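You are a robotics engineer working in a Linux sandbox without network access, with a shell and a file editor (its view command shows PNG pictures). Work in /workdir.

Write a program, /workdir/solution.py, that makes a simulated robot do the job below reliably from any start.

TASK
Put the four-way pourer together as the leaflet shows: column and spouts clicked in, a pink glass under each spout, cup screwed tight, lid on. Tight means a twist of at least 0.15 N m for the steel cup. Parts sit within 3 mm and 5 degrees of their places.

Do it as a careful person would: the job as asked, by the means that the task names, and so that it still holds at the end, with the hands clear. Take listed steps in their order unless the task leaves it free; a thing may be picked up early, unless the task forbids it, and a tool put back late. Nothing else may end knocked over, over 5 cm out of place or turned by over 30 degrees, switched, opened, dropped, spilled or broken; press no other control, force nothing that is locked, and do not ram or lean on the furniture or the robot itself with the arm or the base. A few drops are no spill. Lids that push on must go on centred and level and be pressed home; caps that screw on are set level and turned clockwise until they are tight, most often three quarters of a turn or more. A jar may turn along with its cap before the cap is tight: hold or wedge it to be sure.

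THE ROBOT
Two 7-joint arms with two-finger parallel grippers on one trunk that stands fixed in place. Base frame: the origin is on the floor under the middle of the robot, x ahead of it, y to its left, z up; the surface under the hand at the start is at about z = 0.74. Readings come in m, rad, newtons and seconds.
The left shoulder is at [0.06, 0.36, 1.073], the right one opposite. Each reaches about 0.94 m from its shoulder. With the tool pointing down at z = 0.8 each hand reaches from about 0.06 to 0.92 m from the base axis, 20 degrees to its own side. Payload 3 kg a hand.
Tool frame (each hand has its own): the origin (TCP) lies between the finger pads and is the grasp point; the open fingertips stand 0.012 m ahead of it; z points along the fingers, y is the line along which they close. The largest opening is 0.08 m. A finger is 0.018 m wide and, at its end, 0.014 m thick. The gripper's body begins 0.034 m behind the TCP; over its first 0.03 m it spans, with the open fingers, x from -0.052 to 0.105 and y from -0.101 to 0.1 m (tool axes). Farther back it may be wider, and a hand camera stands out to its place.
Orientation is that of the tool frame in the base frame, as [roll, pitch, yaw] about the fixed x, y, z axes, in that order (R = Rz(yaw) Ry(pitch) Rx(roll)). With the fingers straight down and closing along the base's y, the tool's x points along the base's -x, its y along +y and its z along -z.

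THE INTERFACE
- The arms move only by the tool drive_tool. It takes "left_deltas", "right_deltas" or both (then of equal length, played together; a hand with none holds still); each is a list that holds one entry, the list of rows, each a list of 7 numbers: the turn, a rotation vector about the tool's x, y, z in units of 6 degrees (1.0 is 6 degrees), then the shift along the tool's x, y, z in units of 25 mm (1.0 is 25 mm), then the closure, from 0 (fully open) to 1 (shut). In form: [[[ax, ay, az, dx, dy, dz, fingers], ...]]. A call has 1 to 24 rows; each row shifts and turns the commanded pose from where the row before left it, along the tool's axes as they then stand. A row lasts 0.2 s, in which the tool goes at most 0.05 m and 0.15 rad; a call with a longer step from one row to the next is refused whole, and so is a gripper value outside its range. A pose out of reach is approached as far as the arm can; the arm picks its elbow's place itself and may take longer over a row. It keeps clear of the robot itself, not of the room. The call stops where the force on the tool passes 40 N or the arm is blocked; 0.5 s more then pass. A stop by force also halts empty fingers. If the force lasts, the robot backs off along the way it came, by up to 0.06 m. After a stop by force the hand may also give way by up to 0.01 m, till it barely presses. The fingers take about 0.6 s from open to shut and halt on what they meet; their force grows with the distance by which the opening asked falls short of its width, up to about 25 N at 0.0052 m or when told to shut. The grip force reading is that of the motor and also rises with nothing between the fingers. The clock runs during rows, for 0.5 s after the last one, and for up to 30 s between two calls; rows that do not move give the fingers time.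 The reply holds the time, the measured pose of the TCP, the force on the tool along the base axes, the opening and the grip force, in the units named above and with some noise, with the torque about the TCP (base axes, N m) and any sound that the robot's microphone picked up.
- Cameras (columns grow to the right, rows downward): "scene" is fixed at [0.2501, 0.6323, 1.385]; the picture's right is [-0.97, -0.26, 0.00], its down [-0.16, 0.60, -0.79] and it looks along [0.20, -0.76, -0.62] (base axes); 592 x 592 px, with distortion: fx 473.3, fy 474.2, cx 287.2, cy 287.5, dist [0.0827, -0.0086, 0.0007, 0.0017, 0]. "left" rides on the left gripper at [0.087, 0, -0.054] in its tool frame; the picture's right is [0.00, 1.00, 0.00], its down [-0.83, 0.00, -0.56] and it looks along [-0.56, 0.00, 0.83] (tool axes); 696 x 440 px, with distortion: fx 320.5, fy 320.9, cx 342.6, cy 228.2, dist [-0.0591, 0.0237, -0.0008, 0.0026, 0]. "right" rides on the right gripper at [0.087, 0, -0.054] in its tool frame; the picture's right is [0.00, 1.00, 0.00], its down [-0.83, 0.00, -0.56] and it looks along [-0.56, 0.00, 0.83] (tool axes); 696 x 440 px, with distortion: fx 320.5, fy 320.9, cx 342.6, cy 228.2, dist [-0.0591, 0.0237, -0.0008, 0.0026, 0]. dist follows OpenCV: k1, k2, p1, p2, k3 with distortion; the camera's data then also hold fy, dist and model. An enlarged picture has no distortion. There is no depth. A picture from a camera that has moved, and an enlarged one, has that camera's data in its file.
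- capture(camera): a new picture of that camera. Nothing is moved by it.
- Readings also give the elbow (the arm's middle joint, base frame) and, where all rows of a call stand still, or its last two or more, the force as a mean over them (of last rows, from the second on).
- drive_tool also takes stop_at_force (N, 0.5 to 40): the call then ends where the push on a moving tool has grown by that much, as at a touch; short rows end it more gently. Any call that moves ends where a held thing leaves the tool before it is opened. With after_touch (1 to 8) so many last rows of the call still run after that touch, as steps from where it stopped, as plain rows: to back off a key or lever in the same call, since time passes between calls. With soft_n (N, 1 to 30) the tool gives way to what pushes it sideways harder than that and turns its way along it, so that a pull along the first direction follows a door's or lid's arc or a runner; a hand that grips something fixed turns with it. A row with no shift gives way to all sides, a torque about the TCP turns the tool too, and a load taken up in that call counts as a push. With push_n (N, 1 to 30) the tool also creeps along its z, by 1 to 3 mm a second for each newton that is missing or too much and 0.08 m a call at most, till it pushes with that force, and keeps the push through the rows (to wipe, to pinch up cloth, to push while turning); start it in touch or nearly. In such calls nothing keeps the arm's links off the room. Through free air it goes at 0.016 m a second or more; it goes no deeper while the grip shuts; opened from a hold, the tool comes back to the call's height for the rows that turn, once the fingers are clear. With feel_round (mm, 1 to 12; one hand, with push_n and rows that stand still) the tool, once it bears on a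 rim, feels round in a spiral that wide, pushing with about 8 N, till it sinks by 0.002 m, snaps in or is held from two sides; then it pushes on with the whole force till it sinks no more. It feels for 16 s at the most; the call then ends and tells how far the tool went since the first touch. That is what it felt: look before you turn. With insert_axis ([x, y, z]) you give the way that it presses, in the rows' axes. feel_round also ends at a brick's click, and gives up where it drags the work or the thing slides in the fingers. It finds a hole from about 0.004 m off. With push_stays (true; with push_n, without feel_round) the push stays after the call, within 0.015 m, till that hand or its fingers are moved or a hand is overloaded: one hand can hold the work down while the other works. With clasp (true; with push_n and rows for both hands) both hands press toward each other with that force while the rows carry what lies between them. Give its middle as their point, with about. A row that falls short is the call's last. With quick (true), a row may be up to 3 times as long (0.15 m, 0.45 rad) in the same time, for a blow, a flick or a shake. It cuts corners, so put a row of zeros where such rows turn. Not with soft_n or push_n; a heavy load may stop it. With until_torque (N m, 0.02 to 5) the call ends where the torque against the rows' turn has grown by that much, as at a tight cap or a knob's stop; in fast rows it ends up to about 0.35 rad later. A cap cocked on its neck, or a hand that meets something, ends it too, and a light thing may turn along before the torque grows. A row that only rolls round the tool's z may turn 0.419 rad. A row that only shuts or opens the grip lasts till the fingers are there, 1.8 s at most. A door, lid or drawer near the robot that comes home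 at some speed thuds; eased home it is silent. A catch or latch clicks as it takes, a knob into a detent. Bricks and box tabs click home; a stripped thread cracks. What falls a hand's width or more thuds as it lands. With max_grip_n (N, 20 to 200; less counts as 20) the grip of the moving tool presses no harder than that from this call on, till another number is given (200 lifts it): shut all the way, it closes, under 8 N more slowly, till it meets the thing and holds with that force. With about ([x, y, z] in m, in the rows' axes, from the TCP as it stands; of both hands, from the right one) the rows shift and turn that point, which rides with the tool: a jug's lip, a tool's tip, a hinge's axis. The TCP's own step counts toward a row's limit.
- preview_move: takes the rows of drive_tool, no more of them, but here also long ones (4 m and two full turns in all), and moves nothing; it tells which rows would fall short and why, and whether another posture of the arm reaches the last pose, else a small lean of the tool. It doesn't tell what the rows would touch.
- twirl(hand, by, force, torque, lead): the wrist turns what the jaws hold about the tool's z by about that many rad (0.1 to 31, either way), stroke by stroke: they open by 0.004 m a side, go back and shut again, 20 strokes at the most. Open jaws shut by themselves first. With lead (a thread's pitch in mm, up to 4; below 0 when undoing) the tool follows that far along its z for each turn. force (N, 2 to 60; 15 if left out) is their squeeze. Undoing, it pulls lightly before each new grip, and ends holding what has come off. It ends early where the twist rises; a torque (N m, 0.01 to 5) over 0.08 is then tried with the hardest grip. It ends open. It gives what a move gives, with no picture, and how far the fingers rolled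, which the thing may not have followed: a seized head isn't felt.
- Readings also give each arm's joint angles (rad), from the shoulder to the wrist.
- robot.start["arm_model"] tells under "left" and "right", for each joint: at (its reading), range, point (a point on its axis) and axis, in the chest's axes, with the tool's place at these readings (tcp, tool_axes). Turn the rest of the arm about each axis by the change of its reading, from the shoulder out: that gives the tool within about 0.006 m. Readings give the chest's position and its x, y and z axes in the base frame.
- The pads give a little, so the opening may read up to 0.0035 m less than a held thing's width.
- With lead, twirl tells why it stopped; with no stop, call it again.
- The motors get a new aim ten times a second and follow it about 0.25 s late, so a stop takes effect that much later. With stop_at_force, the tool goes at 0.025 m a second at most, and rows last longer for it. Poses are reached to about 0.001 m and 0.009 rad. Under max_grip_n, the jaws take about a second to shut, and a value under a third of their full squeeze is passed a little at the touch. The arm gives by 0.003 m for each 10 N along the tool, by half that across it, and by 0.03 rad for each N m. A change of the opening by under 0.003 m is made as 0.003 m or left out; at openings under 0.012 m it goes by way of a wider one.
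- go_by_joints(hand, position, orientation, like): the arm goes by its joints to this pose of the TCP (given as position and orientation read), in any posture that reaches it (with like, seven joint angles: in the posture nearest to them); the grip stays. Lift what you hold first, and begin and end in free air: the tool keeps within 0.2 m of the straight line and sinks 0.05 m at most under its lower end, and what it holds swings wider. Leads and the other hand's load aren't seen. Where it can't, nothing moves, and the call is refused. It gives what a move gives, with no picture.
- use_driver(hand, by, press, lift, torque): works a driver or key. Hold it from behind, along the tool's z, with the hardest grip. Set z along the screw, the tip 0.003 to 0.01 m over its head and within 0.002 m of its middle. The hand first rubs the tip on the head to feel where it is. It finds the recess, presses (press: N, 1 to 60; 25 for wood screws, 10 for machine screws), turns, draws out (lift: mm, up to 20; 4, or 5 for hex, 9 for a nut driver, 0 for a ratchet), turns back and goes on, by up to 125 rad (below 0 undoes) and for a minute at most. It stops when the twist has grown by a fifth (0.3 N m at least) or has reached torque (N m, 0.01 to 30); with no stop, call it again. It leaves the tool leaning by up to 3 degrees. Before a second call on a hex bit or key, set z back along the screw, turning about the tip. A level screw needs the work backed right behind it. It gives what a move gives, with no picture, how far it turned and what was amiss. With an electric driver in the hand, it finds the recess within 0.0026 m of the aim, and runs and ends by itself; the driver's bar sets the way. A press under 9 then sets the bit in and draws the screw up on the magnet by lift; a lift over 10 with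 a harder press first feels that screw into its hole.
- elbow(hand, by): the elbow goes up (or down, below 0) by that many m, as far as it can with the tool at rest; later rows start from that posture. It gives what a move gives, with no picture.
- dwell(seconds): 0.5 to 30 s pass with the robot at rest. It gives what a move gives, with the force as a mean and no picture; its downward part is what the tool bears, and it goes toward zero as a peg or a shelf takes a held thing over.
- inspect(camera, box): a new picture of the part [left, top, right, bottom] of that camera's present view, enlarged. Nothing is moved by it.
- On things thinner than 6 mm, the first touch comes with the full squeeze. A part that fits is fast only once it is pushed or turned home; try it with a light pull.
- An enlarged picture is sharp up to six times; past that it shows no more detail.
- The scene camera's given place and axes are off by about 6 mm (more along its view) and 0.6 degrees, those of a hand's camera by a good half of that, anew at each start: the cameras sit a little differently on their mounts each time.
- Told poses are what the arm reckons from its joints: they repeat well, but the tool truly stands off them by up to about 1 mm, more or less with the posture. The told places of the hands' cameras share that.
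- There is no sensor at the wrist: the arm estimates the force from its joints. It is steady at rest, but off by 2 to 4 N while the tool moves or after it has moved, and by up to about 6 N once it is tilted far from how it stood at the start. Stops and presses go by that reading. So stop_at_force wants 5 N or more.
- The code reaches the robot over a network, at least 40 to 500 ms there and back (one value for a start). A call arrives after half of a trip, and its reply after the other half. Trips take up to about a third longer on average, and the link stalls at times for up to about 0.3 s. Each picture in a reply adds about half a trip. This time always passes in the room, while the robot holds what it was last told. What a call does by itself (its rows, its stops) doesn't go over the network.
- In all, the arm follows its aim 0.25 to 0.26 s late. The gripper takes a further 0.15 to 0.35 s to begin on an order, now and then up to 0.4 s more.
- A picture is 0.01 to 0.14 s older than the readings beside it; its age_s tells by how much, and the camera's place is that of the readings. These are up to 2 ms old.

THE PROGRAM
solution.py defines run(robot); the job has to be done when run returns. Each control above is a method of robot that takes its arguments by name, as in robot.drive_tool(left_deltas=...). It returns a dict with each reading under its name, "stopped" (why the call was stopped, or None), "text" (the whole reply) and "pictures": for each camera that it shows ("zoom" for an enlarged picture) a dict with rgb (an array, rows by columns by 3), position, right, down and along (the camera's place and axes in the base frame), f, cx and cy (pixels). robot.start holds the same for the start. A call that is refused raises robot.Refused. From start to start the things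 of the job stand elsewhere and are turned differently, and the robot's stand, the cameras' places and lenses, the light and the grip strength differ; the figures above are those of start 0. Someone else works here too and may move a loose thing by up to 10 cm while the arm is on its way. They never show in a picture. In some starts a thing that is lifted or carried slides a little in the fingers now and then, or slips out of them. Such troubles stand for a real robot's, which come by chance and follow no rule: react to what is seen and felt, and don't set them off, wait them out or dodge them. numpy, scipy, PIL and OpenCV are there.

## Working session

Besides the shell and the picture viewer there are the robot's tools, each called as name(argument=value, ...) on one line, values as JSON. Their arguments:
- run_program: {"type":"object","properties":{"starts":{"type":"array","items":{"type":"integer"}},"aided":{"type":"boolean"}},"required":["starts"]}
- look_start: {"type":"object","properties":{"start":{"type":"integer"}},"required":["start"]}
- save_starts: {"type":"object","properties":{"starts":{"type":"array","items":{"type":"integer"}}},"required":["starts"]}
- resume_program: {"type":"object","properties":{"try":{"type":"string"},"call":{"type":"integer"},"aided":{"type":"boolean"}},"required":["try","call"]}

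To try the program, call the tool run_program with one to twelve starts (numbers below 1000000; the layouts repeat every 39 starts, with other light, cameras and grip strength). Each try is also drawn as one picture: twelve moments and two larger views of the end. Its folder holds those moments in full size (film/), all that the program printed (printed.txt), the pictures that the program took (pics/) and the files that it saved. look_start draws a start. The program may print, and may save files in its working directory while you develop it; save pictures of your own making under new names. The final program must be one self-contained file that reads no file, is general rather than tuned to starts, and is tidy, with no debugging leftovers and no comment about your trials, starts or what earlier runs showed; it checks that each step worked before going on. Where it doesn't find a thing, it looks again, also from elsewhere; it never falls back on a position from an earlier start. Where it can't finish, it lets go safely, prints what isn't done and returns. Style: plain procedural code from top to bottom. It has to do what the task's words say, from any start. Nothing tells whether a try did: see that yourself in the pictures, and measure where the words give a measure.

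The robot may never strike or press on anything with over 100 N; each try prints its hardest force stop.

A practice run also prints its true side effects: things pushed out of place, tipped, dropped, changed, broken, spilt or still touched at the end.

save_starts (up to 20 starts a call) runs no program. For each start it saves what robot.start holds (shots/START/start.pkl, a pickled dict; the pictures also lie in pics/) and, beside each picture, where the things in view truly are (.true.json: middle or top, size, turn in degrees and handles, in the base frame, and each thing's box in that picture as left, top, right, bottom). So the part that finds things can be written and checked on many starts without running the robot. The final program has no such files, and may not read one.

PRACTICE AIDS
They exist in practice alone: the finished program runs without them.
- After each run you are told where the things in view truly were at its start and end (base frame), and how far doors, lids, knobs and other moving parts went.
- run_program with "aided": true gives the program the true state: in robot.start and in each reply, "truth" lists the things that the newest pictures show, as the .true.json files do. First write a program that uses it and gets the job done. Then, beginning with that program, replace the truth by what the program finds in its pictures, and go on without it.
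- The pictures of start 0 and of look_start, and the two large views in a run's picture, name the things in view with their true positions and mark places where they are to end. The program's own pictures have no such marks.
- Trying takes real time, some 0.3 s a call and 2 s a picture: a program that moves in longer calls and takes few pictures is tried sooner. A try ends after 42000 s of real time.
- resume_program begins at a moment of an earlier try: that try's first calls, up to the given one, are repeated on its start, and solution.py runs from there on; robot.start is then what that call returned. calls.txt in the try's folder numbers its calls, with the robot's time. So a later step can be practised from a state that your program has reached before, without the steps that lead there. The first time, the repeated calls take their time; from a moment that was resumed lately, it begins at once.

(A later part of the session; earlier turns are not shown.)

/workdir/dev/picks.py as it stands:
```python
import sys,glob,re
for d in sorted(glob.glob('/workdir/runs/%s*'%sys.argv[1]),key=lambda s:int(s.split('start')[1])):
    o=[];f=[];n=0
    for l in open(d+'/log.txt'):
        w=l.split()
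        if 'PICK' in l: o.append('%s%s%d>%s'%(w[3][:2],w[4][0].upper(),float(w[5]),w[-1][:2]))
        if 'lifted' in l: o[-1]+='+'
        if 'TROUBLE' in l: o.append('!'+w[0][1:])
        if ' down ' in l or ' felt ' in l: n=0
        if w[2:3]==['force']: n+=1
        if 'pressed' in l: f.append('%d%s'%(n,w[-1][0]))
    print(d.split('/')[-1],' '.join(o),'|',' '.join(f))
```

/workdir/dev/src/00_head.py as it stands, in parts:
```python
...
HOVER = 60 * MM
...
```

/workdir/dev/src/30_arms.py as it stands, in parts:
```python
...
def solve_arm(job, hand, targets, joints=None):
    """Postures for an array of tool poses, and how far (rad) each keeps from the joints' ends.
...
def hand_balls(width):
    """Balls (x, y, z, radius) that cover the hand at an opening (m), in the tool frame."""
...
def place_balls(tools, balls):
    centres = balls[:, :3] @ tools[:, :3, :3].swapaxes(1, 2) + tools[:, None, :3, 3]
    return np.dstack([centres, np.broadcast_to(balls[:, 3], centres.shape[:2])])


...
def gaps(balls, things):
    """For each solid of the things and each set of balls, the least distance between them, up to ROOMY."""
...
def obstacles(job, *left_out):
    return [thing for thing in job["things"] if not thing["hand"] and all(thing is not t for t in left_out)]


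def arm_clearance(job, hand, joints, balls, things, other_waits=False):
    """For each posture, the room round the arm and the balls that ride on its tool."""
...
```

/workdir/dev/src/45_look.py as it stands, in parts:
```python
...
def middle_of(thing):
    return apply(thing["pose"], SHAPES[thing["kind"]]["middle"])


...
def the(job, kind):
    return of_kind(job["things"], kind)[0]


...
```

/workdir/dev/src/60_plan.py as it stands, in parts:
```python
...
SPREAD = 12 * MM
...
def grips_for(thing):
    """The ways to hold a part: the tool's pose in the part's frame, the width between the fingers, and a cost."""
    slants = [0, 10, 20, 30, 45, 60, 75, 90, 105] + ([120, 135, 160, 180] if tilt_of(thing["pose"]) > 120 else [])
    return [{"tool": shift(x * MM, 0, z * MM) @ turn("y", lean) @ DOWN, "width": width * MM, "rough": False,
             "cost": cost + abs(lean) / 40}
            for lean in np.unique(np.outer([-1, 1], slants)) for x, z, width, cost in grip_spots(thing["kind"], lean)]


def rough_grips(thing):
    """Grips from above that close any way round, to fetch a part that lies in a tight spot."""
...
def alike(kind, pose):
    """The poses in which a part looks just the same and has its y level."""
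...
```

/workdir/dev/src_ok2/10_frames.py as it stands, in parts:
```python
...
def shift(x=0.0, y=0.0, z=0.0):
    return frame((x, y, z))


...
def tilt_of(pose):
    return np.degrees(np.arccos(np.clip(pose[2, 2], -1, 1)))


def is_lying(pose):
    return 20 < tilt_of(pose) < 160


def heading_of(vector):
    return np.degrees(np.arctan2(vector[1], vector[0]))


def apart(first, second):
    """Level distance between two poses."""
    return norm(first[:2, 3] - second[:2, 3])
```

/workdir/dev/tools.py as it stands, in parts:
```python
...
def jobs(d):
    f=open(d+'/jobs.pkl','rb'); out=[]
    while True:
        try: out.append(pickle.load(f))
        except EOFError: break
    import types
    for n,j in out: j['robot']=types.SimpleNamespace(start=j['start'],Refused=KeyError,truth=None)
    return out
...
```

run_program(starts=[30,31,32,33,34,35,36,37,28], aided=true)

```text
start 30: the program ran to its end; ended at 884 s after 501 calls; force stops 0; side effects: none; picture: runs/029_start30/film.png
truly, at the start (base frame, m): pourer foot middle [0.514, -0.075, 0.761], turned 100.0 degrees; red cross piece middle [0.576, 0.206, 0.746], turned 1.0 degrees; pink shot glass middle [0.379, -0.254, 0.772], turned -14.0 degrees; pink shot glass middle [0.307, -0.387, 0.772], turned -61.0 degrees; pink shot glass middle [0.582, -0.235, 0.772], turned 15.0 degrees; pink shot glass middle [0.293, -0.15, 0.772], turned 45.0 degrees; red lid middle [0.61, -0.379, 0.754], turned -167.0 degrees; square column middle [0.393, 0.186, 0.801], turned -90.0 degrees; spout middle [0.266, 0.242, 0.749], turned 168.0 degrees; spout middle [0.292, 0.116, 0.749], turned 177.0 degrees; spout middle [0.276, -0.002, 0.749], turned 115.0 degrees; spout middle [0.342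, 0.017, 0.749], turned -133.0 degrees; steel cup middle [0.465, -0.366, 0.768], turned 3.0 degrees; pourer leaflet middle [0.808, 0.028, 0.873], turned -89.0 degrees; shot glass middle [0.753, -0.254, 0.772], turned 90.0 degrees; shot glass middle [0.815, -0.254, 0.772], turned -122.0 degrees
truly, at the end (base frame, m): pourer foot middle [0.514, -0.075, 0.761], turned 100.0 degrees; red cross piece middle [0.514, -0.075, 0.856], turned 10.0 degrees; pink shot glass middle [0.456, -0.085, 0.786], turned 152.0 degrees; pink shot glass middle [0.524, -0.135, 0.786], turned -143.0 degrees; pink shot glass middle [0.503, -0.016, 0.786], turned 160.0 degrees; pink shot glass middle [0.573, -0.066, 0.786], turned 54.0 degrees; red lid middle [0.61, -0.379, 0.754], turned -167.0 degrees; square column middle [0.514, -0.075, 0.818], turned -170.0 degrees; spout middle [0.524, -0.135, 0.861], turned 88.0 degrees; spout middle [0.504, -0.016, 0.861], turned 46.0 degrees; spout middle [0.573, -0.065, 0.861], turned 63.0 degrees; spout middle [0.455, -0.086, 0.861], turned 154.0 degrees; steel cup middle [0.514, -0.075, 0.897], turned 7.0 degrees
Trouble: there is no way to carry the lid
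Trouble: there is no way to carry the lid
Trouble: there is no way to carry the lid
Trouble: there is no way to carry the lid
Trouble: there is no way to carry the lid
Trouble: there is no way to carry the lid
Trouble: there is no way to carry the lid
Trouble: there is no way to carry the lid
Trouble: there is no way to carry the lid
Trouble: there is no way to carry the lid
Trouble: there is no way to carry the lid
Not done: the lid and all after it.

start 31: the program ran to its end; ended at 942 s after 580 calls; force stops 0; side effects: none; picture: runs/029_start31/film.png
truly, at the start (base frame, m): pourer foot middle [0.506, -0.081, 0.761], turned 91.0 degrees; red cross piece middle [0.595, 0.19, 0.746], turned -123.0 degrees; pink shot glass middle [0.334, -0.326, 0.772], turned 66.0 degrees; pink shot glass middle [0.381, -0.419, 0.772], turned 22.0 degrees; pink shot glass middle [0.703, -0.353, 0.772], turned 36.0 degrees; pink shot glass middle [0.364, -0.164, 0.772], turned -114.0 degrees; red lid middle [0.65, -0.461, 0.754], turned 79.0 degrees; square column middle [0.443, 0.136, 0.801], turned -90.0 degrees; spout middle [0.377, 0.018, 0.749], turned 77.0 degrees; spout middle [0.372, -0.092, 0.749], turned -174.0 degrees; spout middle [0.635, -0.049, 0.749], turned 62.0 degrees; spout middle [0.415, 0.269, 0.749], turned 113.0 degrees; steel cup middle [0.527, -0.288, 0.768], turned 96.0 degrees; pourer leaflet middle [0.816, -0.027, 0.873], turned -92.0 degrees
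truly, at the end (base frame, m): pourer foot middle [0.506, -0.081, 0.761], turned 91.0 degrees; red cross piece middle [0.505, -0.08, 0.856], turned -179.0 degrees; pink shot glass middle [0.565, -0.08, 0.786], turned -25.0 degrees; pink shot glass middle [0.445, -0.082, 0.786], turned -159.0 degrees; pink shot glass middle [0.505, -0.021, 0.786], turned 128.0 degrees; pink shot glass middle [0.505, -0.141, 0.786], turned 156.0 degrees; red lid middle [0.506, -0.081, 0.938], turned 128.0 degrees; square column middle [0.506, -0.081, 0.818], turned -179.0 degrees; spout middle [0.505, -0.02, 0.861], turned 82.0 degrees; spout middle [0.565, -0.08, 0.861], turned 82.0 degrees; spout middle [0.506, -0.14, 0.861], turned -65.0 degrees; spout middle [0.445, -0.081, 0.861], turned -98.0 degrees; steel cup middle [0.506, -0.081, 0.897], turned -20.0 degrees
Trouble: the glass isn't where it was
Trouble: the lid slipped out of the fingers
Trouble: the right arm fell short of its aim
The pourer is complete.

start 32: the program ran to its end; ended at 871 s after 496 calls; force stops 0; side effects: none; picture: runs/029_start32/film.png
truly, at the start (base frame, m): pourer foot middle [0.473, -0.156, 0.761], turned -180.0 degrees; red cross piece middle [0.566, 0.178, 0.746], turned 179.0 degrees; pink shot glass middle [0.66, -0.314, 0.772], turned -71.0 degrees; pink shot glass middle [0.374, -0.4, 0.772], turned -166.0 degrees; pink shot glass middle [0.322, -0.042, 0.772], turned 10.0 degrees; pink shot glass middle [0.478, -0.397, 0.772], turned 49.0 degrees; red lid middle [0.581, -0.432, 0.754], turned 178.0 degrees; square column middle [0.393, 0.136, 0.801], turned -90.0 degrees; spout middle [0.385, -0.004, 0.749], turned 103.0 degrees; spout middle [0.298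, 0.261, 0.749], turned 122.0 degrees; spout middle [0.256, 0.11, 0.749], turned 99.0 degrees; spout middle [0.391, 0.234, 0.749], turned 87.0 degrees; steel cup middle [0.297, -0.234, 0.768], turned -128.0 degrees; pourer leaflet middle [0.784, 0.059, 0.873], turned -98.0 degrees
truly, at the end (base frame, m): pourer foot middle [0.473, -0.155, 0.761], turned -180.0 degrees; red cross piece middle [0.473, -0.154, 0.856], turned -180.0 degrees; pink shot glass middle [0.474, -0.095, 0.786], turned -117.0 degrees; pink shot glass middle [0.412, -0.155, 0.786], turned 15.0 degrees; pink shot glass middle [0.532, -0.155, 0.786], turned -13.0 degrees; pink shot glass middle [0.474, -0.215, 0.786], turned -18.0 degrees; red lid middle [0.473, -0.155, 0.938], turned -157.0 degrees; square column middle [0.473, -0.155, 0.818], turned -180.0 degrees; spout middle [0.533, -0.154, 0.861], turned 93.0 degrees; spout middle [0.474, -0.215, 0.862], turned 9.0 degrees; spout middle [0.413, -0.155, 0.861], turned -99.0 degrees; spout middle [0.473, -0.094, 0.861], turned 180.0 degrees; steel cup middle [0.473, -0.155, 0.897], turned -39.0 degrees
Trouble: the spout isn't where it was
The pourer is complete.

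start 33: the program ran to its end; ended at 955 s after 550 calls; force stops 0; side effects: none; picture: runs/029_start33/film.png
truly, at the start (base frame, m): pourer foot middle [0.565, -0.044, 0.761], turned 100.0 degrees; red cross piece middle [0.608, 0.192, 0.746], turned -15.0 degrees; pink shot glass middle [0.693, -0.387, 0.772], turned -49.0 degrees; pink shot glass middle [0.394, 0.053, 0.772], turned 87.0 degrees; pink shot glass middle [0.291, -0.06, 0.772], turned 110.0 degrees; pink shot glass middle [0.358, -0.323, 0.772], turned -107.0 degrees; red lid middle [0.513, -0.225, 0.754], turned 51.0 degrees; square column middle [0.443, 0.186, 0.801], turned -90.0 degrees; spout middle [0.415, 0.293, 0.749], turned 56.0 degrees; spout middle [0.484, 0.207, 0.749], turned 10.0 degrees; spout middle [0.336, 0.314, 0.749], turned -30.0 degrees; spout middle [0.322, 0.086, 0.749], turned 114.0 degrees; steel cup middle [0.401, -0.021, 0.768], turned 94.0 degrees; pourer leaflet middle [0.838, 0.048, 0.873], turned -90.0 degrees; shot glass middle [0.803, -0.254, 0.772], turned 90.0 degrees
truly, at the end (base frame, m): pourer foot middle [0.565, -0.044, 0.761], turned 100.0 degrees; red cross piece middle [0.566, -0.044, 0.856], turned -80.0 degrees; pink shot glass middle [0.507, -0.054, 0.786], turned -40.0 degrees; pink shot glass middle [0.623, -0.035, 0.786], turned 164.0 degrees; pink shot glass middle [0.555, 0.013, 0.786], turned -151.0 degrees; pink shot glass middle [0.576, -0.103, 0.786], turned 173.0 degrees; red lid middle [0.565, -0.044, 0.938], turned 38.0 degrees; square column middle [0.565, -0.044, 0.818], turned -170.0 degrees; spout middle [0.625, -0.034, 0.861], turned 157.0 degrees; spout middle [0.507, -0.054, 0.861], turned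 178.0 degrees; spout middle [0.556, 0.015, 0.861], turned -67.0 degrees; spout middle [0.576, -0.103, 0.861], turned -26.0 degrees; steel cup middle [0.565, -0.044, 0.897], turned -24.0 degrees
The pourer is complete.

start 34: the program ran to its end; ended at 992 s after 549 calls; force stops 0; side effects: none; picture: runs/029_start34/film.png
truly, at the start (base frame, m): pourer foot middle [0.559, -0.115, 0.761], turned -88.0 degrees; red cross piece middle [0.625, 0.252, 0.746], turned -29.0 degrees; pink shot glass middle [0.412, -0.121, 0.772], turned -107.0 degrees; pink shot glass middle [0.76, -0.242, 0.772], turned -155.0 degrees; pink shot glass middle [0.562, 0.029, 0.772], turned 10.0 degrees; pink shot glass middle [0.492, -0.356, 0.772], turned -160.0 degrees; red lid middle [0.662, -0.406, 0.754], turned 41.0 degrees; square column middle [0.493, 0.186, 0.801], turned -90.0 degrees; spout middle [0.385, 0.045, 0.749], turned -121.0 degrees; spout middle [0.386, 0.203, 0.749], turned 158.0 degrees; spout middle [0.695, 0.048, 0.749], turned 143.0 degrees; spout middle [0.349, 0.164, 0.749], turned 144.0 degrees; steel cup middle [0.594, -0.291, 0.768], turned -98.0 degrees; pourer leaflet middle [0.874, 0.026, 0.873], turned -95.0 degrees
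truly, at the end (base frame, m): pourer foot middle [0.559, -0.115, 0.761], turned -88.0 degrees; red cross piece middle [0.559, -0.114, 0.856], turned 2.0 degrees; pink shot glass middle [0.56, -0.175, 0.786], turned -171.0 degrees; pink shot glass middle [0.499, -0.116, 0.786], turned -132.0 degrees; pink shot glass middle [0.557, -0.056, 0.786], turned 34.0 degrees; pink shot glass middle [0.617, -0.113, 0.786], turned -135.0 degrees; red lid middle [0.559, -0.114, 0.938], turned 67.0 degrees; square column middle [0.559, -0.115, 0.818], turned -178.0 degrees; spout middle [0.557, -0.054, 0.861], turned 12.0 degrees; spout middle [0.561, -0.174, 0.861], turned 61.0 degrees; spout middle [0.619, -0.112, 0.861], turned 80.0 degrees; spout middle [0.499, -0.116, 0.861], turned -147.0 degrees; steel cup middle [0.559, -0.115, 0.897], turned 11.0 degrees
Trouble: the glass isn't where it was
The pourer is complete.

start 35: the program ran to its end; ended at 918 s after 552 calls; force stops 0; side effects: none; picture: runs/029_start35/film.png
truly, at the start (base frame, m): pourer foot middle [0.648, -0.124, 0.761], turned -3.0 degrees; red cross piece middle [0.647, 0.164, 0.746], turned 154.0 degrees; pink shot glass middle [0.591, -0.304, 0.772], turned -102.0 degrees; pink shot glass middle [0.761, -0.278, 0.772], turned 25.0 degrees; pink shot glass middle [0.435, -0.088, 0.772], turned -139.0 degrees; pink shot glass middle [0.637, -0.483, 0.772], turned 99.0 degrees; red lid middle [0.442, -0.464, 0.754], turned -151.0 degrees; square column middle [0.493, 0.136, 0.801], turned -90.0 degrees; spout middle [0.461, 0.264, 0.749], turned 42.0 degrees; spout middle [0.381, 0.242, 0.749], turned 113.0 degrees; spout middle [0.471, -0.205, 0.749], turned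 104.0 degrees; spout middle [0.358, -0.04, 0.749], turned -93.0 degrees; steel cup middle [0.687, -0.382, 0.768], turned -90.0 degrees
truly, at the end (base frame, m): pourer foot middle [0.648, -0.124, 0.761], turned -4.0 degrees; red cross piece middle [0.648, -0.124, 0.856], turned 177.0 degrees; pink shot glass middle [0.589, -0.12, 0.786], turned 142.0 degrees; pink shot glass middle [0.644, -0.183, 0.786], turned 112.0 degrees; pink shot glass middle [0.653, -0.065, 0.786], turned -83.0 degrees; pink shot glass middle [0.708, -0.127, 0.786], turned -152.0 degrees; red lid middle [0.648, -0.124, 0.938], turned -153.0 degrees; square column middle [0.648, -0.124, 0.818], turned 176.0 degrees; spout middle [0.588, -0.12, 0.861], turned -34.0 degrees; spout middle [0.644, -0.184, 0.861], turned -63.0 degrees; spout middle [0.708, -0.128, 0.861], turned 169.0 degrees; spout middle [0.651, -0.064, 0.861], turned 76.0 degrees; steel cup middle [0.648, -0.124, 0.897], turned -73.0 degrees
Trouble: the glass slipped out of the fingers
The pourer is complete.

start 36: the program ran to its end; ended at 1124 s after 614 calls; force stops 0; side effects: none; picture: runs/029_start36/film.png
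truly, at the start (base frame, m): pourer foot middle [0.693, -0.116, 0.761], turned 8.0 degrees; red cross piece middle [0.691, 0.152, 0.746], turned -175.0 degrees; pink shot glass middle [0.466, -0.001, 0.772], turned 144.0 degrees; pink shot glass middle [0.544, -0.088, 0.772], turned 168.0 degrees; pink shot glass middle [0.457, -0.249, 0.772], turned 58.0 degrees; pink shot glass middle [0.504, -0.488, 0.772], turned -171.0 degrees; red lid middle [0.816, -0.418, 0.754], turned 163.0 degrees; square column middle [0.543, 0.136, 0.801], turned -90.0 degrees; spout middle [0.55, 0.004, 0.749], turned -97.0 degrees; spout middle [0.737, 0.033, 0.749], turned -154.0 degrees; spout middle [0.612, 0.028, 0.749], turned -176.0 degrees; spout middle [0.429, 0.073, 0.749], turned 141.0 degrees; steel cup middle [0.597, -0.381, 0.768], turned 71.0 degrees; pourer leaflet middle [0.941, 0.067, 0.873], turned -95.0 degrees
truly, at the end (base frame, m): pourer foot middle [0.693, -0.115, 0.761], turned 8.0 degrees; red cross piece middle [0.693, -0.115, 0.856], turned 98.0 degrees; pink shot glass middle [0.684, -0.057, 0.786], turned 129.0 degrees; pink shot glass middle [0.7, -0.174, 0.786], turned -140.0 degrees; pink shot glass middle [0.635, -0.124, 0.786], turned -115.0 degrees; pink shot glass middle [0.753, -0.108, 0.786], turned -94.0 degrees; red lid middle [0.693, -0.116, 0.938], turned -33.0 degrees; square column middle [0.693, -0.115, 0.818], turned -82.0 degrees; spout middle [0.752, -0.107, 0.861], turned -94.0 degrees; spout middle [0.633, -0.123, 0.861], turned -5.0 degrees; spout middle [0.684, -0.056, 0.861], turned 22.0 degrees; spout middle [0.701, -0.175, 0.861], turned -164.0 degrees; steel cup middle [0.693, -0.115, 0.897], turned -38.0 degrees
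The pourer is complete.

start 37: the program ran to its end; ended at 561 s after 339 calls; force stops 0; side effects: none; picture: runs/029_start37/film.png
truly, at the start (base frame, m): pourer foot middle [0.697, 0.013, 0.761], turned 99.0 degrees; red cross piece middle [0.685, 0.236, 0.746], turned 79.0 degrees; pink shot glass middle [0.552, -0.164, 0.772], turned 140.0 degrees; pink shot glass middle [0.678, -0.22, 0.772], turned -170.0 degrees; pink shot glass middle [0.501, -0.313, 0.772], turned -176.0 degrees; pink shot glass middle [0.47, -0.133, 0.772], turned 130.0 degrees; red lid middle [0.708, -0.325, 0.754], turned -90.0 degrees; square column middle [0.543, 0.186, 0.801], turned -90.0 degrees; spout middle [0.452, 0.0, 0.749], turned 102.0 degrees; spout middle [0.531, 0.036, 0.749], turned 121.0 degrees; spout middle [0.51, -0.046, 0.749], turned -102.0 degrees; spout middle [0.429, 0.047, 0.749], turned 175.0 degrees; steel cup middle [0.456, -0.457, 0.767], turned -158.0 degrees
truly, at the end (base frame, m): pourer foot middle [0.697, 0.013, 0.761], turned 99.0 degrees; red cross piece middle [0.696, 0.013, 0.856], turned 99.0 degrees; pink shot glass middle [0.637, 0.004, 0.786], turned 170.0 degrees; pink shot glass middle [0.756, 0.023, 0.786], turned -162.0 degrees; pink shot glass middle [0.706, -0.046, 0.786], turned 125.0 degrees; pink shot glass middle [0.687, 0.071, 0.786], turned 161.0 degrees; red lid middle [0.708, -0.325, 0.754], turned -90.0 degrees; square column middle [0.697, 0.013, 0.818], turned -81.0 degrees; spout middle [0.479, 0.163, 0.765], turned -76.0 degrees; spout middle [0.478, 0.255, 0.765], turned 36.0 degrees; spout middle [0.478, 0.118, 0.765], turned -140.0 degrees; spout middle [0.478, 0.21, 0.765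], turned -85.0 degrees; steel cup middle [0.456, -0.457, 0.767], turned -158.0 degrees
Trouble: the spout isn't where it was
Trouble: there is no way to carry the cup
Trouble: there is no way to carry the cup
Trouble: there is no way to carry the cup
Trouble: there is no way to carry the cup
Trouble: there is no way to carry the cup
Trouble: there is no way to carry the cup
Trouble: there is no way to carry the cup
Trouble: there is no way to carry the cup
Trouble: there is no way to carry the cup
Trouble: there is no way to carry the cup
Not done: the cup and all after it.

start 28: the program ran to its end; ended at 1042 s after 498 calls; force stops 0; side effects: none; picture: runs/029_start28/film.png
truly, at the start (base frame, m): pourer foot middle [0.621, -0.205, 0.761], turned -176.0 degrees; red cross piece middle [0.637, 0.059, 0.746], turned 2.0 degrees; pink shot glass middle [0.479, -0.084, 0.772], turned -98.0 degrees; pink shot glass middle [0.48, -0.373, 0.772], turned -50.0 degrees; pink shot glass middle [0.455, -0.277, 0.772], turned 128.0 degrees; pink shot glass middle [0.607, -0.384, 0.772], turned 95.0 degrees; red lid middle [0.488, -0.491, 0.754], turned 150.0 degrees; square column middle [0.493, 0.136, 0.801], turned -90.0 degrees; spout middle [0.376, 0.165, 0.749], turned -128.0 degrees; spout middle [0.559, 0.196, 0.749], turned 1.0 degrees; spout middle [0.395, -0.045, 0.749], turned 110.0 degrees; spout middle [0.727, -0.053, 0.749], turned -101.0 degrees; steel cup middle [0.376, -0.151, 0.768], turned -144.0 degrees; pourer leaflet middle [0.904, -0.004, 0.873], turned -90.0 degrees; shot glass middle [0.853, -0.304, 0.772], turned 90.0 degrees
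truly, at the end (base frame, m): pourer foot middle [0.621, -0.205, 0.761], turned -176.0 degrees; red cross piece middle [0.621, -0.206, 0.856], turned 4.0 degrees; pink shot glass middle [0.617, -0.147, 0.786], turned -117.0 degrees; pink shot glass middle [0.681, -0.2, 0.786], turned -23.0 degrees; pink shot glass middle [0.563, -0.21, 0.786], turned -25.0 degrees; pink shot glass middle [0.626, -0.264, 0.786], turned 53.0 degrees; red lid middle [0.621, -0.205, 0.938], turned -89.0 degrees; square column middle [0.621, -0.205, 0.818], turned -176.0 degrees; spout middle [0.561, -0.21, 0.861], turned 24.0 degrees; spout middle [0.68, -0.201, 0.861], turned 41.0 degrees; spout middle [0.616, -0.146, 0.861], turned -26.0 degrees; spout middle [0.625, -0.265, 0.861], turned 18.0 degrees; steel cup middle [0.621, -0.205, 0.897], turned 113.0 degrees
The pourer is complete.
```

```bash
cd /workdir/dev; export OMP_NUM_THREADS=1; grep -c . /tmp/plan.txt; grep -E "Trouble|Not" /tmp/plan.txt | uniq -c | cut -c1-150; cat > why.py <<'EOF'
exec(open('tools.py').read()); exec(open('devhead.py').read())
J=jobs('/workdir/runs/'+sys.argv[1]); n,job=J[-1]; job['ill_tried']=[]
t=the(job,sys.argv[2]); things=obstacles(job,t); print(middle_of(t),heading_of(t['pose'][:,2]),tilt_of(t['pose']),the(job,'table')['pose'][:3,3],heading_of(the(job,'table')['pose'][:,0]))
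print([(o['kind'],middle_of(o)) for o in things if apart(o['pose'],t['pose'])<.15])
hand='right'
if len(sys.argv)>3:
  for pose in alike(t['kind'],t['pose'])[:2]:
    for g in grips_for(t)+(rough_grips(t) if is_lying(t['pose']) else []):
        T=((t['pose'] if g['rough'] else pose)@g['tool'])[None]
        if T[0,2,2]>-.4: continue
        balls=hand_balls(g['width']+SPREAD)
        per={o['kind']:round(gaps(place_balls(T,balls),[o]).min()*1000) for o in things if gaps(place_balls(T,balls),[o]).min()<.01}
        q,sp=solve_arm(job,hand,shift(z=HOVER)@T); q2,sp2=solve_arm(job,hand,T,q)
        if min(list(per.values())+[1])>-6: print(g['rough'],round(heading_of(T[0,:,0])),round(180-tilt_of(T[0])),per,sp,sp2,q2[0],arm_clearance(job,hand,np.r_[q,q2],balls[-4:],things,True)*1000)
EOF
python why.py 029_start30 lid; python why.py 029_start37 cup 1 | sort -u | head -30; ./L 029_start31 'TROUBLE|detour|refused'; python picks.py 029 | cut -d'|' -f2
```

```text
128
      1 37 65s 199 12 spL>ra14 spR>ra14 Trouble: there is no way to carry the cup
     10 Trouble: there is no way to carry the cup
      1 Not done: the cup and all after it.
[ 0.61 -0.38  0.75] 0.0 0.0 [ 0.58 -0.08  0.74] 0.05306267941062062
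[('spare', array([ 0.75, -0.38,  0.77])), ('spare', array([ 0.62, -0.37,  0.77]))]
True -29 35 {'table': -5} [0.26] [0.12] [-0.23  0.34 -0.03  2.52 -2.74  0.34 -0.18] [-45.09 -41.58]
True -39 20 {'table': -1} [0.4] [0.58] [-0.22  0.39 -0.15  2.45 -2.07  0.06 -0.77] [-24.05 -44.09]
True -39 35 {'table': 7} [0.44] [0.39] [-0.17  0.34 -0.07  2.53 -2.48  0.37 -0.26] [-21.95 -24.55]
True -49 20 {'table': 10} [0.38] [0.54] [-0.14  0.37 -0.23  2.49 -1.83  0.09 -0.81] [ -9.35 -23.1 ]
True -49 35 {} [0.41] [0.5] [-0.13  0.34 -0.09  2.54 -2.22  0.4  -0.33] [ 6.7  -3.06]
True 131 20 {} [0.27] [-1.] [-0.34  0.36 -0.03  2.51 -1.81  0.15  2.08] [ -9.3  -22.73]
True 131 35 {} [-1.] [-1.] [-0.65  0.36  0.39  2.57 -2.18  0.53  2.08] [  7.74 -26.51]
True 141 20 {'table': -1} [0.33] [-1.] [-0.55  0.38  0.16  2.49 -1.97  0.16  2.08] [-24.04 -33.41]
True 141 35 {'table': 7} [-1.] [-1.] [-1.05  0.44  0.72  2.59 -2.35  0.58  2.08] [-20.04 -75.  ]
True 151 35 {'table': -5} [-1.] [-1.] [-1.49  0.69  1.02  2.63 -2.46  0.69  2.08] [-44.85 -75.  ]
[ 0.46 -0.46  0.77] -28.50610816170384 73.00000000000001 [ 0.73 -0.08  0.74] 0.05739715161178217
[]
== 029_start31
[316 457] TROUBLE the glass isn't where it was
[521 862] TROUBLE the lid slipped out of the fingers
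[524 867] TROUBLE the right arm fell short of its aim
 2T 3T 2T 2T 2T 2F
 1T 1T 2T 3T 2T
 1T 3T 2T 3T 1T 2F
 2T 5T 4T 2T 1T 2F
 2T 2T 2T 2T 3T 2F
 2T 2T 3T 2T 2T 2F
 2T 2T 2T 2T 2T 2F
 2T 5T 3T 3T 1T 2F
 2T
```

```bash
cd /workdir/dev && wc -l src/* && cat src/55_stock.py
```

```text
   32 src/00_head.py
   59 src/10_frames.py
    6 src/12_consts.py
   57 src/20_shapes.py
   46 src/25_parts.py
  168 src/30_arms.py
  142 src/35_moves.py
  189 src/40_edges.py
  173 src/45_look.py
  121 src/50_find.py
  191 src/55_stock.py
  214 src/60_plan.py
  201 src/70_handle.py
 1599 total


# ---------------------------------------------------------------- taking stock

OVERVIEW = {"left": [(0.5, 0.2), (0.66, 0.05)], "right": [(0.5, -0.3), (0.68, -0.22)]}
TOUR = [(-0.21, 0.29), (0.05, 0.29), (0.05, 0), (-0.21, 0), (-0.21, -0.27), (0.08, -0.27)]
# The ways that parts come to rest, likeliest first: kind, tilt, and the step of the headings to try (degrees).
RESTS = [("cross", 0, 2.5), ("lid", 0, 360), ("glass", 0, 360), ("cup", 73, 8), ("cup", 0, 360), ("spout", 91, 15),
         ("cup", 90, 8), ("glass", 86, 8), ("column", 90, 4), ("column", 0, 15), ("spout", 180, 360),
         ("cup", 180, 360), ("glass", 180, 360), ("lid", 142, 10), ("lid", 180, 360)]


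def new_thing(kind, pose, home=None):
    return {"kind": kind, "pose": pose, "home": home, "hand": None, "balks": 0}


def wander(job):
    """A small offset of the viewpoints, another one after each trouble."""
    return 0.06 * np.sign(job["troubles"]) * turn("z", 137 * job["troubles"])[:3, 0]


def search(chart, kind, tilt, headings, count, things):
    """Likely things of a kind in a chart, best first, with their scores; none lies within another."""
    cell, found = chart["cell"], []
    freedom = leeway((0, 0, np.ptp(headings) / len(headings)), (cell / MM, cell / MM, 0))
    for guess, score in likely_poses(chart, kind, resting(kind, tilt), headings, count):
        thing = new_thing(kind, guess)
        if not overlaps(thing, things + found * (kind in WANTED)):
            thing["pose"], share = fit(form_of(thing), guess, chart["views"], freedom, 5 * (cell - MM),
                                       screens_of(things), cell - 1.3 * MM)
            found.append(dict(thing, score=score + share))
    log("search", kind, tilt, [round(100 * thing["score"]) for thing in found])
    return sorted(found, key=lambda thing: -thing["score"])


def meets(points, things):
    """Whether any of the points is in or close by one of the things on the table."""
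    balls = np.c_[points, np.full(len(points), 4 * MM)]
    return gaps(balls[None], [thing for thing in things if thing["kind"] != "table"]).min() < 0


def overlaps(thing, things):
    return meets(core_of(thing)[None], things)


def find_setting(views):
    """The table, the leaflet, the foot and the rack."""
    chart, things = make_chart(views, (0.1, -0.75, TABLE_TOP), (1.3, 0.5), 4 * MM, []), []
    for kind, tilt, headings in [("table", 0, np.arange(-6, 7)), ("leaflet", -60, np.arange(-36, 37, 1.5)),
                                 ("foot", 0, np.arange(0, 90, 3)), ("rack", 0, np.arange(-45, 46, 3))]:
        found = search(chart, kind, tilt, headings, 5, things)
        if not found or found[0]["score"] < 0.5:
            raise RuntimeError("the %s is not to be seen" % kind)
        things.append(found[0])
    return things


def survey(job):
    """Find the large things, and calibrate the cameras on the foot and the rack."""
    views = []
    for hand, spots in OVERVIEW.items():
        call_up(job, hand)
        for spot in spots:
            travel(job, hand, viewing_pose(job, hand, np.r_[spot, TABLE_TOP] + wander(job) / 2, 0.5, 0, 15))
            views.append(look(job, hand))
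    job["things"] = find_setting(views)
    for hand, kind in (("right", "foot"), ("left", "rack")):
        calibrate(job, hand, the(job, kind), look_round(job, hand, the(job, kind)))
    job["things"][:2] = find_setting(remounted(job, views))[:2]
    the(job, "table")["pose"][2, 3] = (the(job, "foot")["pose"][2, 3] + the(job, "rack")["pose"][2, 3]) / 2
    job["surveyed"] = True


def examine(job, thing, hand=None, enough=SEEN):
    """Look closely at a likely thing, settle which way it lies, and tell whether it is there."""
    form, core = form_of(thing), core_of(thing)
    focus = around(core, form["radius"] + 20 * MM)
    views = [look(job, hand, focus)] if hand else go_and_look(job, core, 0.3, focus)
    spins, doubt = [0], 4
    if is_lying(thing["pose"]):
        end_on = any(abs(unit(view["camera"][:3, 3] - core) @ thing["pose"][:3, 2]) > 0.87 for view in views)
        spins, doubt = ([0], 1) if end_on else (range(0, 360, 20), 4)
    fits = [fit(form, shift(*core) @ turn("z", spin) @ shift(*-core) @ thing["pose"], views,
                leeway((0, 0, 1.5 * doubt), (doubt, doubt, doubt == 1)), 3.5 * doubt * MM,
                screens_of(obstacles(job, thing)), 0.3 * MM) for spin in spins]
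    pose, share = max(fits, key=lambda found: found[1] + 0.04 * (found is fits[0]))
    log("examine", thing["kind"], core, st(thing["pose"], pose), np.sort([f[1] for f in fits])[::-1][:5], told(job, thing, pose), "endon" * (doubt == 1))
    thing["pose"] = pose
    return share > enough


def examine_propped(job, thing):
    """Like examine(), but from two sides, for a fallen thing that may rest on or against another."""
    form, core, fits = form_of(thing), core_of(thing), []
    focus = around(core, form["radius"] + 30 * MM)
    views = sum((go_and_look(job, core + [0, y, 0], 0.3, focus) for y in (-0.07, 0.07)), [])
    level = shift(*core) @ turn("z", heading_of(thing["pose"][:, 2]))
    for spun in [level @ turn("z", spin) for spin in range(0, 360, 30)]:
        for tip, rise in ((0, 0), (0, 20), (-18, 5), (18, 5)):
            guess = shift(z=rise * MM) @ spun @ turn("y", tip) @ inv(level) @ thing["pose"]
            fits.append(fit(form, guess, views, leeway((0, 6, 8), (5, 5, 6), spun, guess[:3, 3] - core), 20 * MM,
                            screens_of(obstacles(job, thing)), 0.3 * MM))
    thing["pose"], share = max(fits, key=lambda found: found[1])
    log("propped", thing["kind"], core, np.sort([f[1] for f in fits])[::-1][:5], told(job, thing, thing["pose"]))
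    return len(views) == 2 and share > SEEN


def glimpse(job, thing, views):
    """The share of a thing's edges that far views show where it is thought to be."""
    _, share = fit(form_of(thing), thing["pose"], views, leeway((0, 0, 0), (1, 1, 1)), 3 * MM,
                   screens_of(obstacles(job, thing)), 0.7 * MM)
    log("glimpse", thing["kind"], thing["home"], share)
    return share


def missing(job, kind):
    return WANTED[kind] - len(of_kind(job["things"], kind))


def find_loose(job, views, kind, tilt, step, top):
    """Add the missing things of a kind that rest at a tilt on a top. Standing glasses that aren't pink are spares."""
    things = obstacles(job)
    corners = apply(top["pose"], hull_of(SHAPES[top["kind"]]["solids"][0]))
    margin = 10 * MM if top["kind"] == "table" else SHAPES[kind]["radius"]
    low = np.r_[corners.min(axis=0)[:2] - margin, corners[:, 2].max()]
    masks = [thing for thing in things if thing is not top or top["kind"] == "table"]
    masks = masks if tilt or kind in BULK else of_kind(things, "leaflet")
    chart = make_chart(views, low, corners.max(axis=0) + margin, 2 * MM, masks, pink=kind == "glass")
    found = search(chart, kind, tilt, np.arange(0, 360 if tilt else 90, step), 7 * WANTED[kind], things)
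    if (kind, tilt) == ("glass", 0):
        found = [glass for glass in found if glass["score"] > 0.75]
        pink = pinkness(views, found, things)
        log("pink", np.sort(pink)[::-1] * 1000)
        for i in np.argsort(-pink):
            if pink[i] > PINK and missing(job, kind):
                job["things"].append(found[i])
            elif top["kind"] == "table":
                job["things"].append(dict(found[i], kind="spare"))
        return
    for thing in found[:missing(job, kind) + 2]:
        likely = thing["score"] > 0.5 and (kind != "glass" or pinkness(views, [thing], things)[0] > PINK)
        check = examine_propped if job["troubles"] and is_lying(thing["pose"]) and meets(points_of(thing), things) else examine
        if likely and missing(job, kind) and check(job, thing) and not overlaps(thing, obstacles(job)):
            job["things"].append(thing)


def find_foot(job):
    """Look for the foot round where it was, and set the pourer there."""
    foot, reach = the(job, "foot"), np.array([0.24, 0.24, 0])
    middle = foot["pose"][:3, 3]
    views = sum((go_and_look(job, middle + wander(job) + [0, y, 0], 0.42) for y in (-0.07, 0.07)), [])
    chart = make_chart(views, middle - reach, middle + reach, 2 * MM, of_kind(job["things"], "leaflet"))
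    found = search(chart, "foot", 0, heading_of(foot["pose"][:, 0]) + np.arange(-44, 46, 2), 3, [])
    if not found or found[0]["score"] < 0.6:
        raise RuntimeError("the foot is not to be seen")
    log("foot", st(foot["pose"], found[0]["pose"]))
    move_pourer(job, found[0]["pose"] @ inv(foot["pose"]))
    job["foot_known"] = True


def stays(job, thing, views):
    """Whether far views, or else a close look, show a part where it is thought to be."""
    if thing["hand"] or thing["home"] == "foot" and thing["kind"] in FASTENED or glimpse(job, thing, views) > SEEN:
        return True
    before = thing["pose"]
    return examine(job, thing) and not (thing["home"] and differ(before, thing["pose"]))


def take_stock(job):
    """Look the table over, check the known parts, and find the missing ones."""
    table, _, foot, rack = job["things"][:4]
    views = sum((go_and_look(job, apply(table["pose"], np.r_[spot, 0]) + wander(job), 0.37) for spot in TOUR), [])
    if glimpse(job, foot, views) < HINTED:
        find_foot(job)
    job["things"] = [thing for thing in job["things"] if thing["kind"] not in WANTED or stays(job, thing, views)]
    if missing(job, "glass"):
        job["things"] = [thing for thing in job["things"] if thing["kind"] != "spare"]
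    for kind in WANTED:
        for place in rack_places(job, kind) + seats_for(job, kind):
            thing = new_thing(kind, place["pose"], place["home"])
            if place["home"] == "foot" and kind in FASTENED:
                thing = new_thing(kind, shift(z=FASTENED[kind] * MM) @ place["pose"])
            if missing(job, kind) and glimpse(job, thing, views) > HINTED and examine(job, thing):
                job["things"].append(thing)
    for top in (table, foot, rack):
        for kind, tilt, step in RESTS:
            if missing(job, kind):
                find_loose(job, views, kind, tilt, step, top)
    lacking = [kind for kind in WANTED if missing(job, kind)]
    if lacking:
        raise RuntimeError("not found: " + ", ".join(lacking))
```

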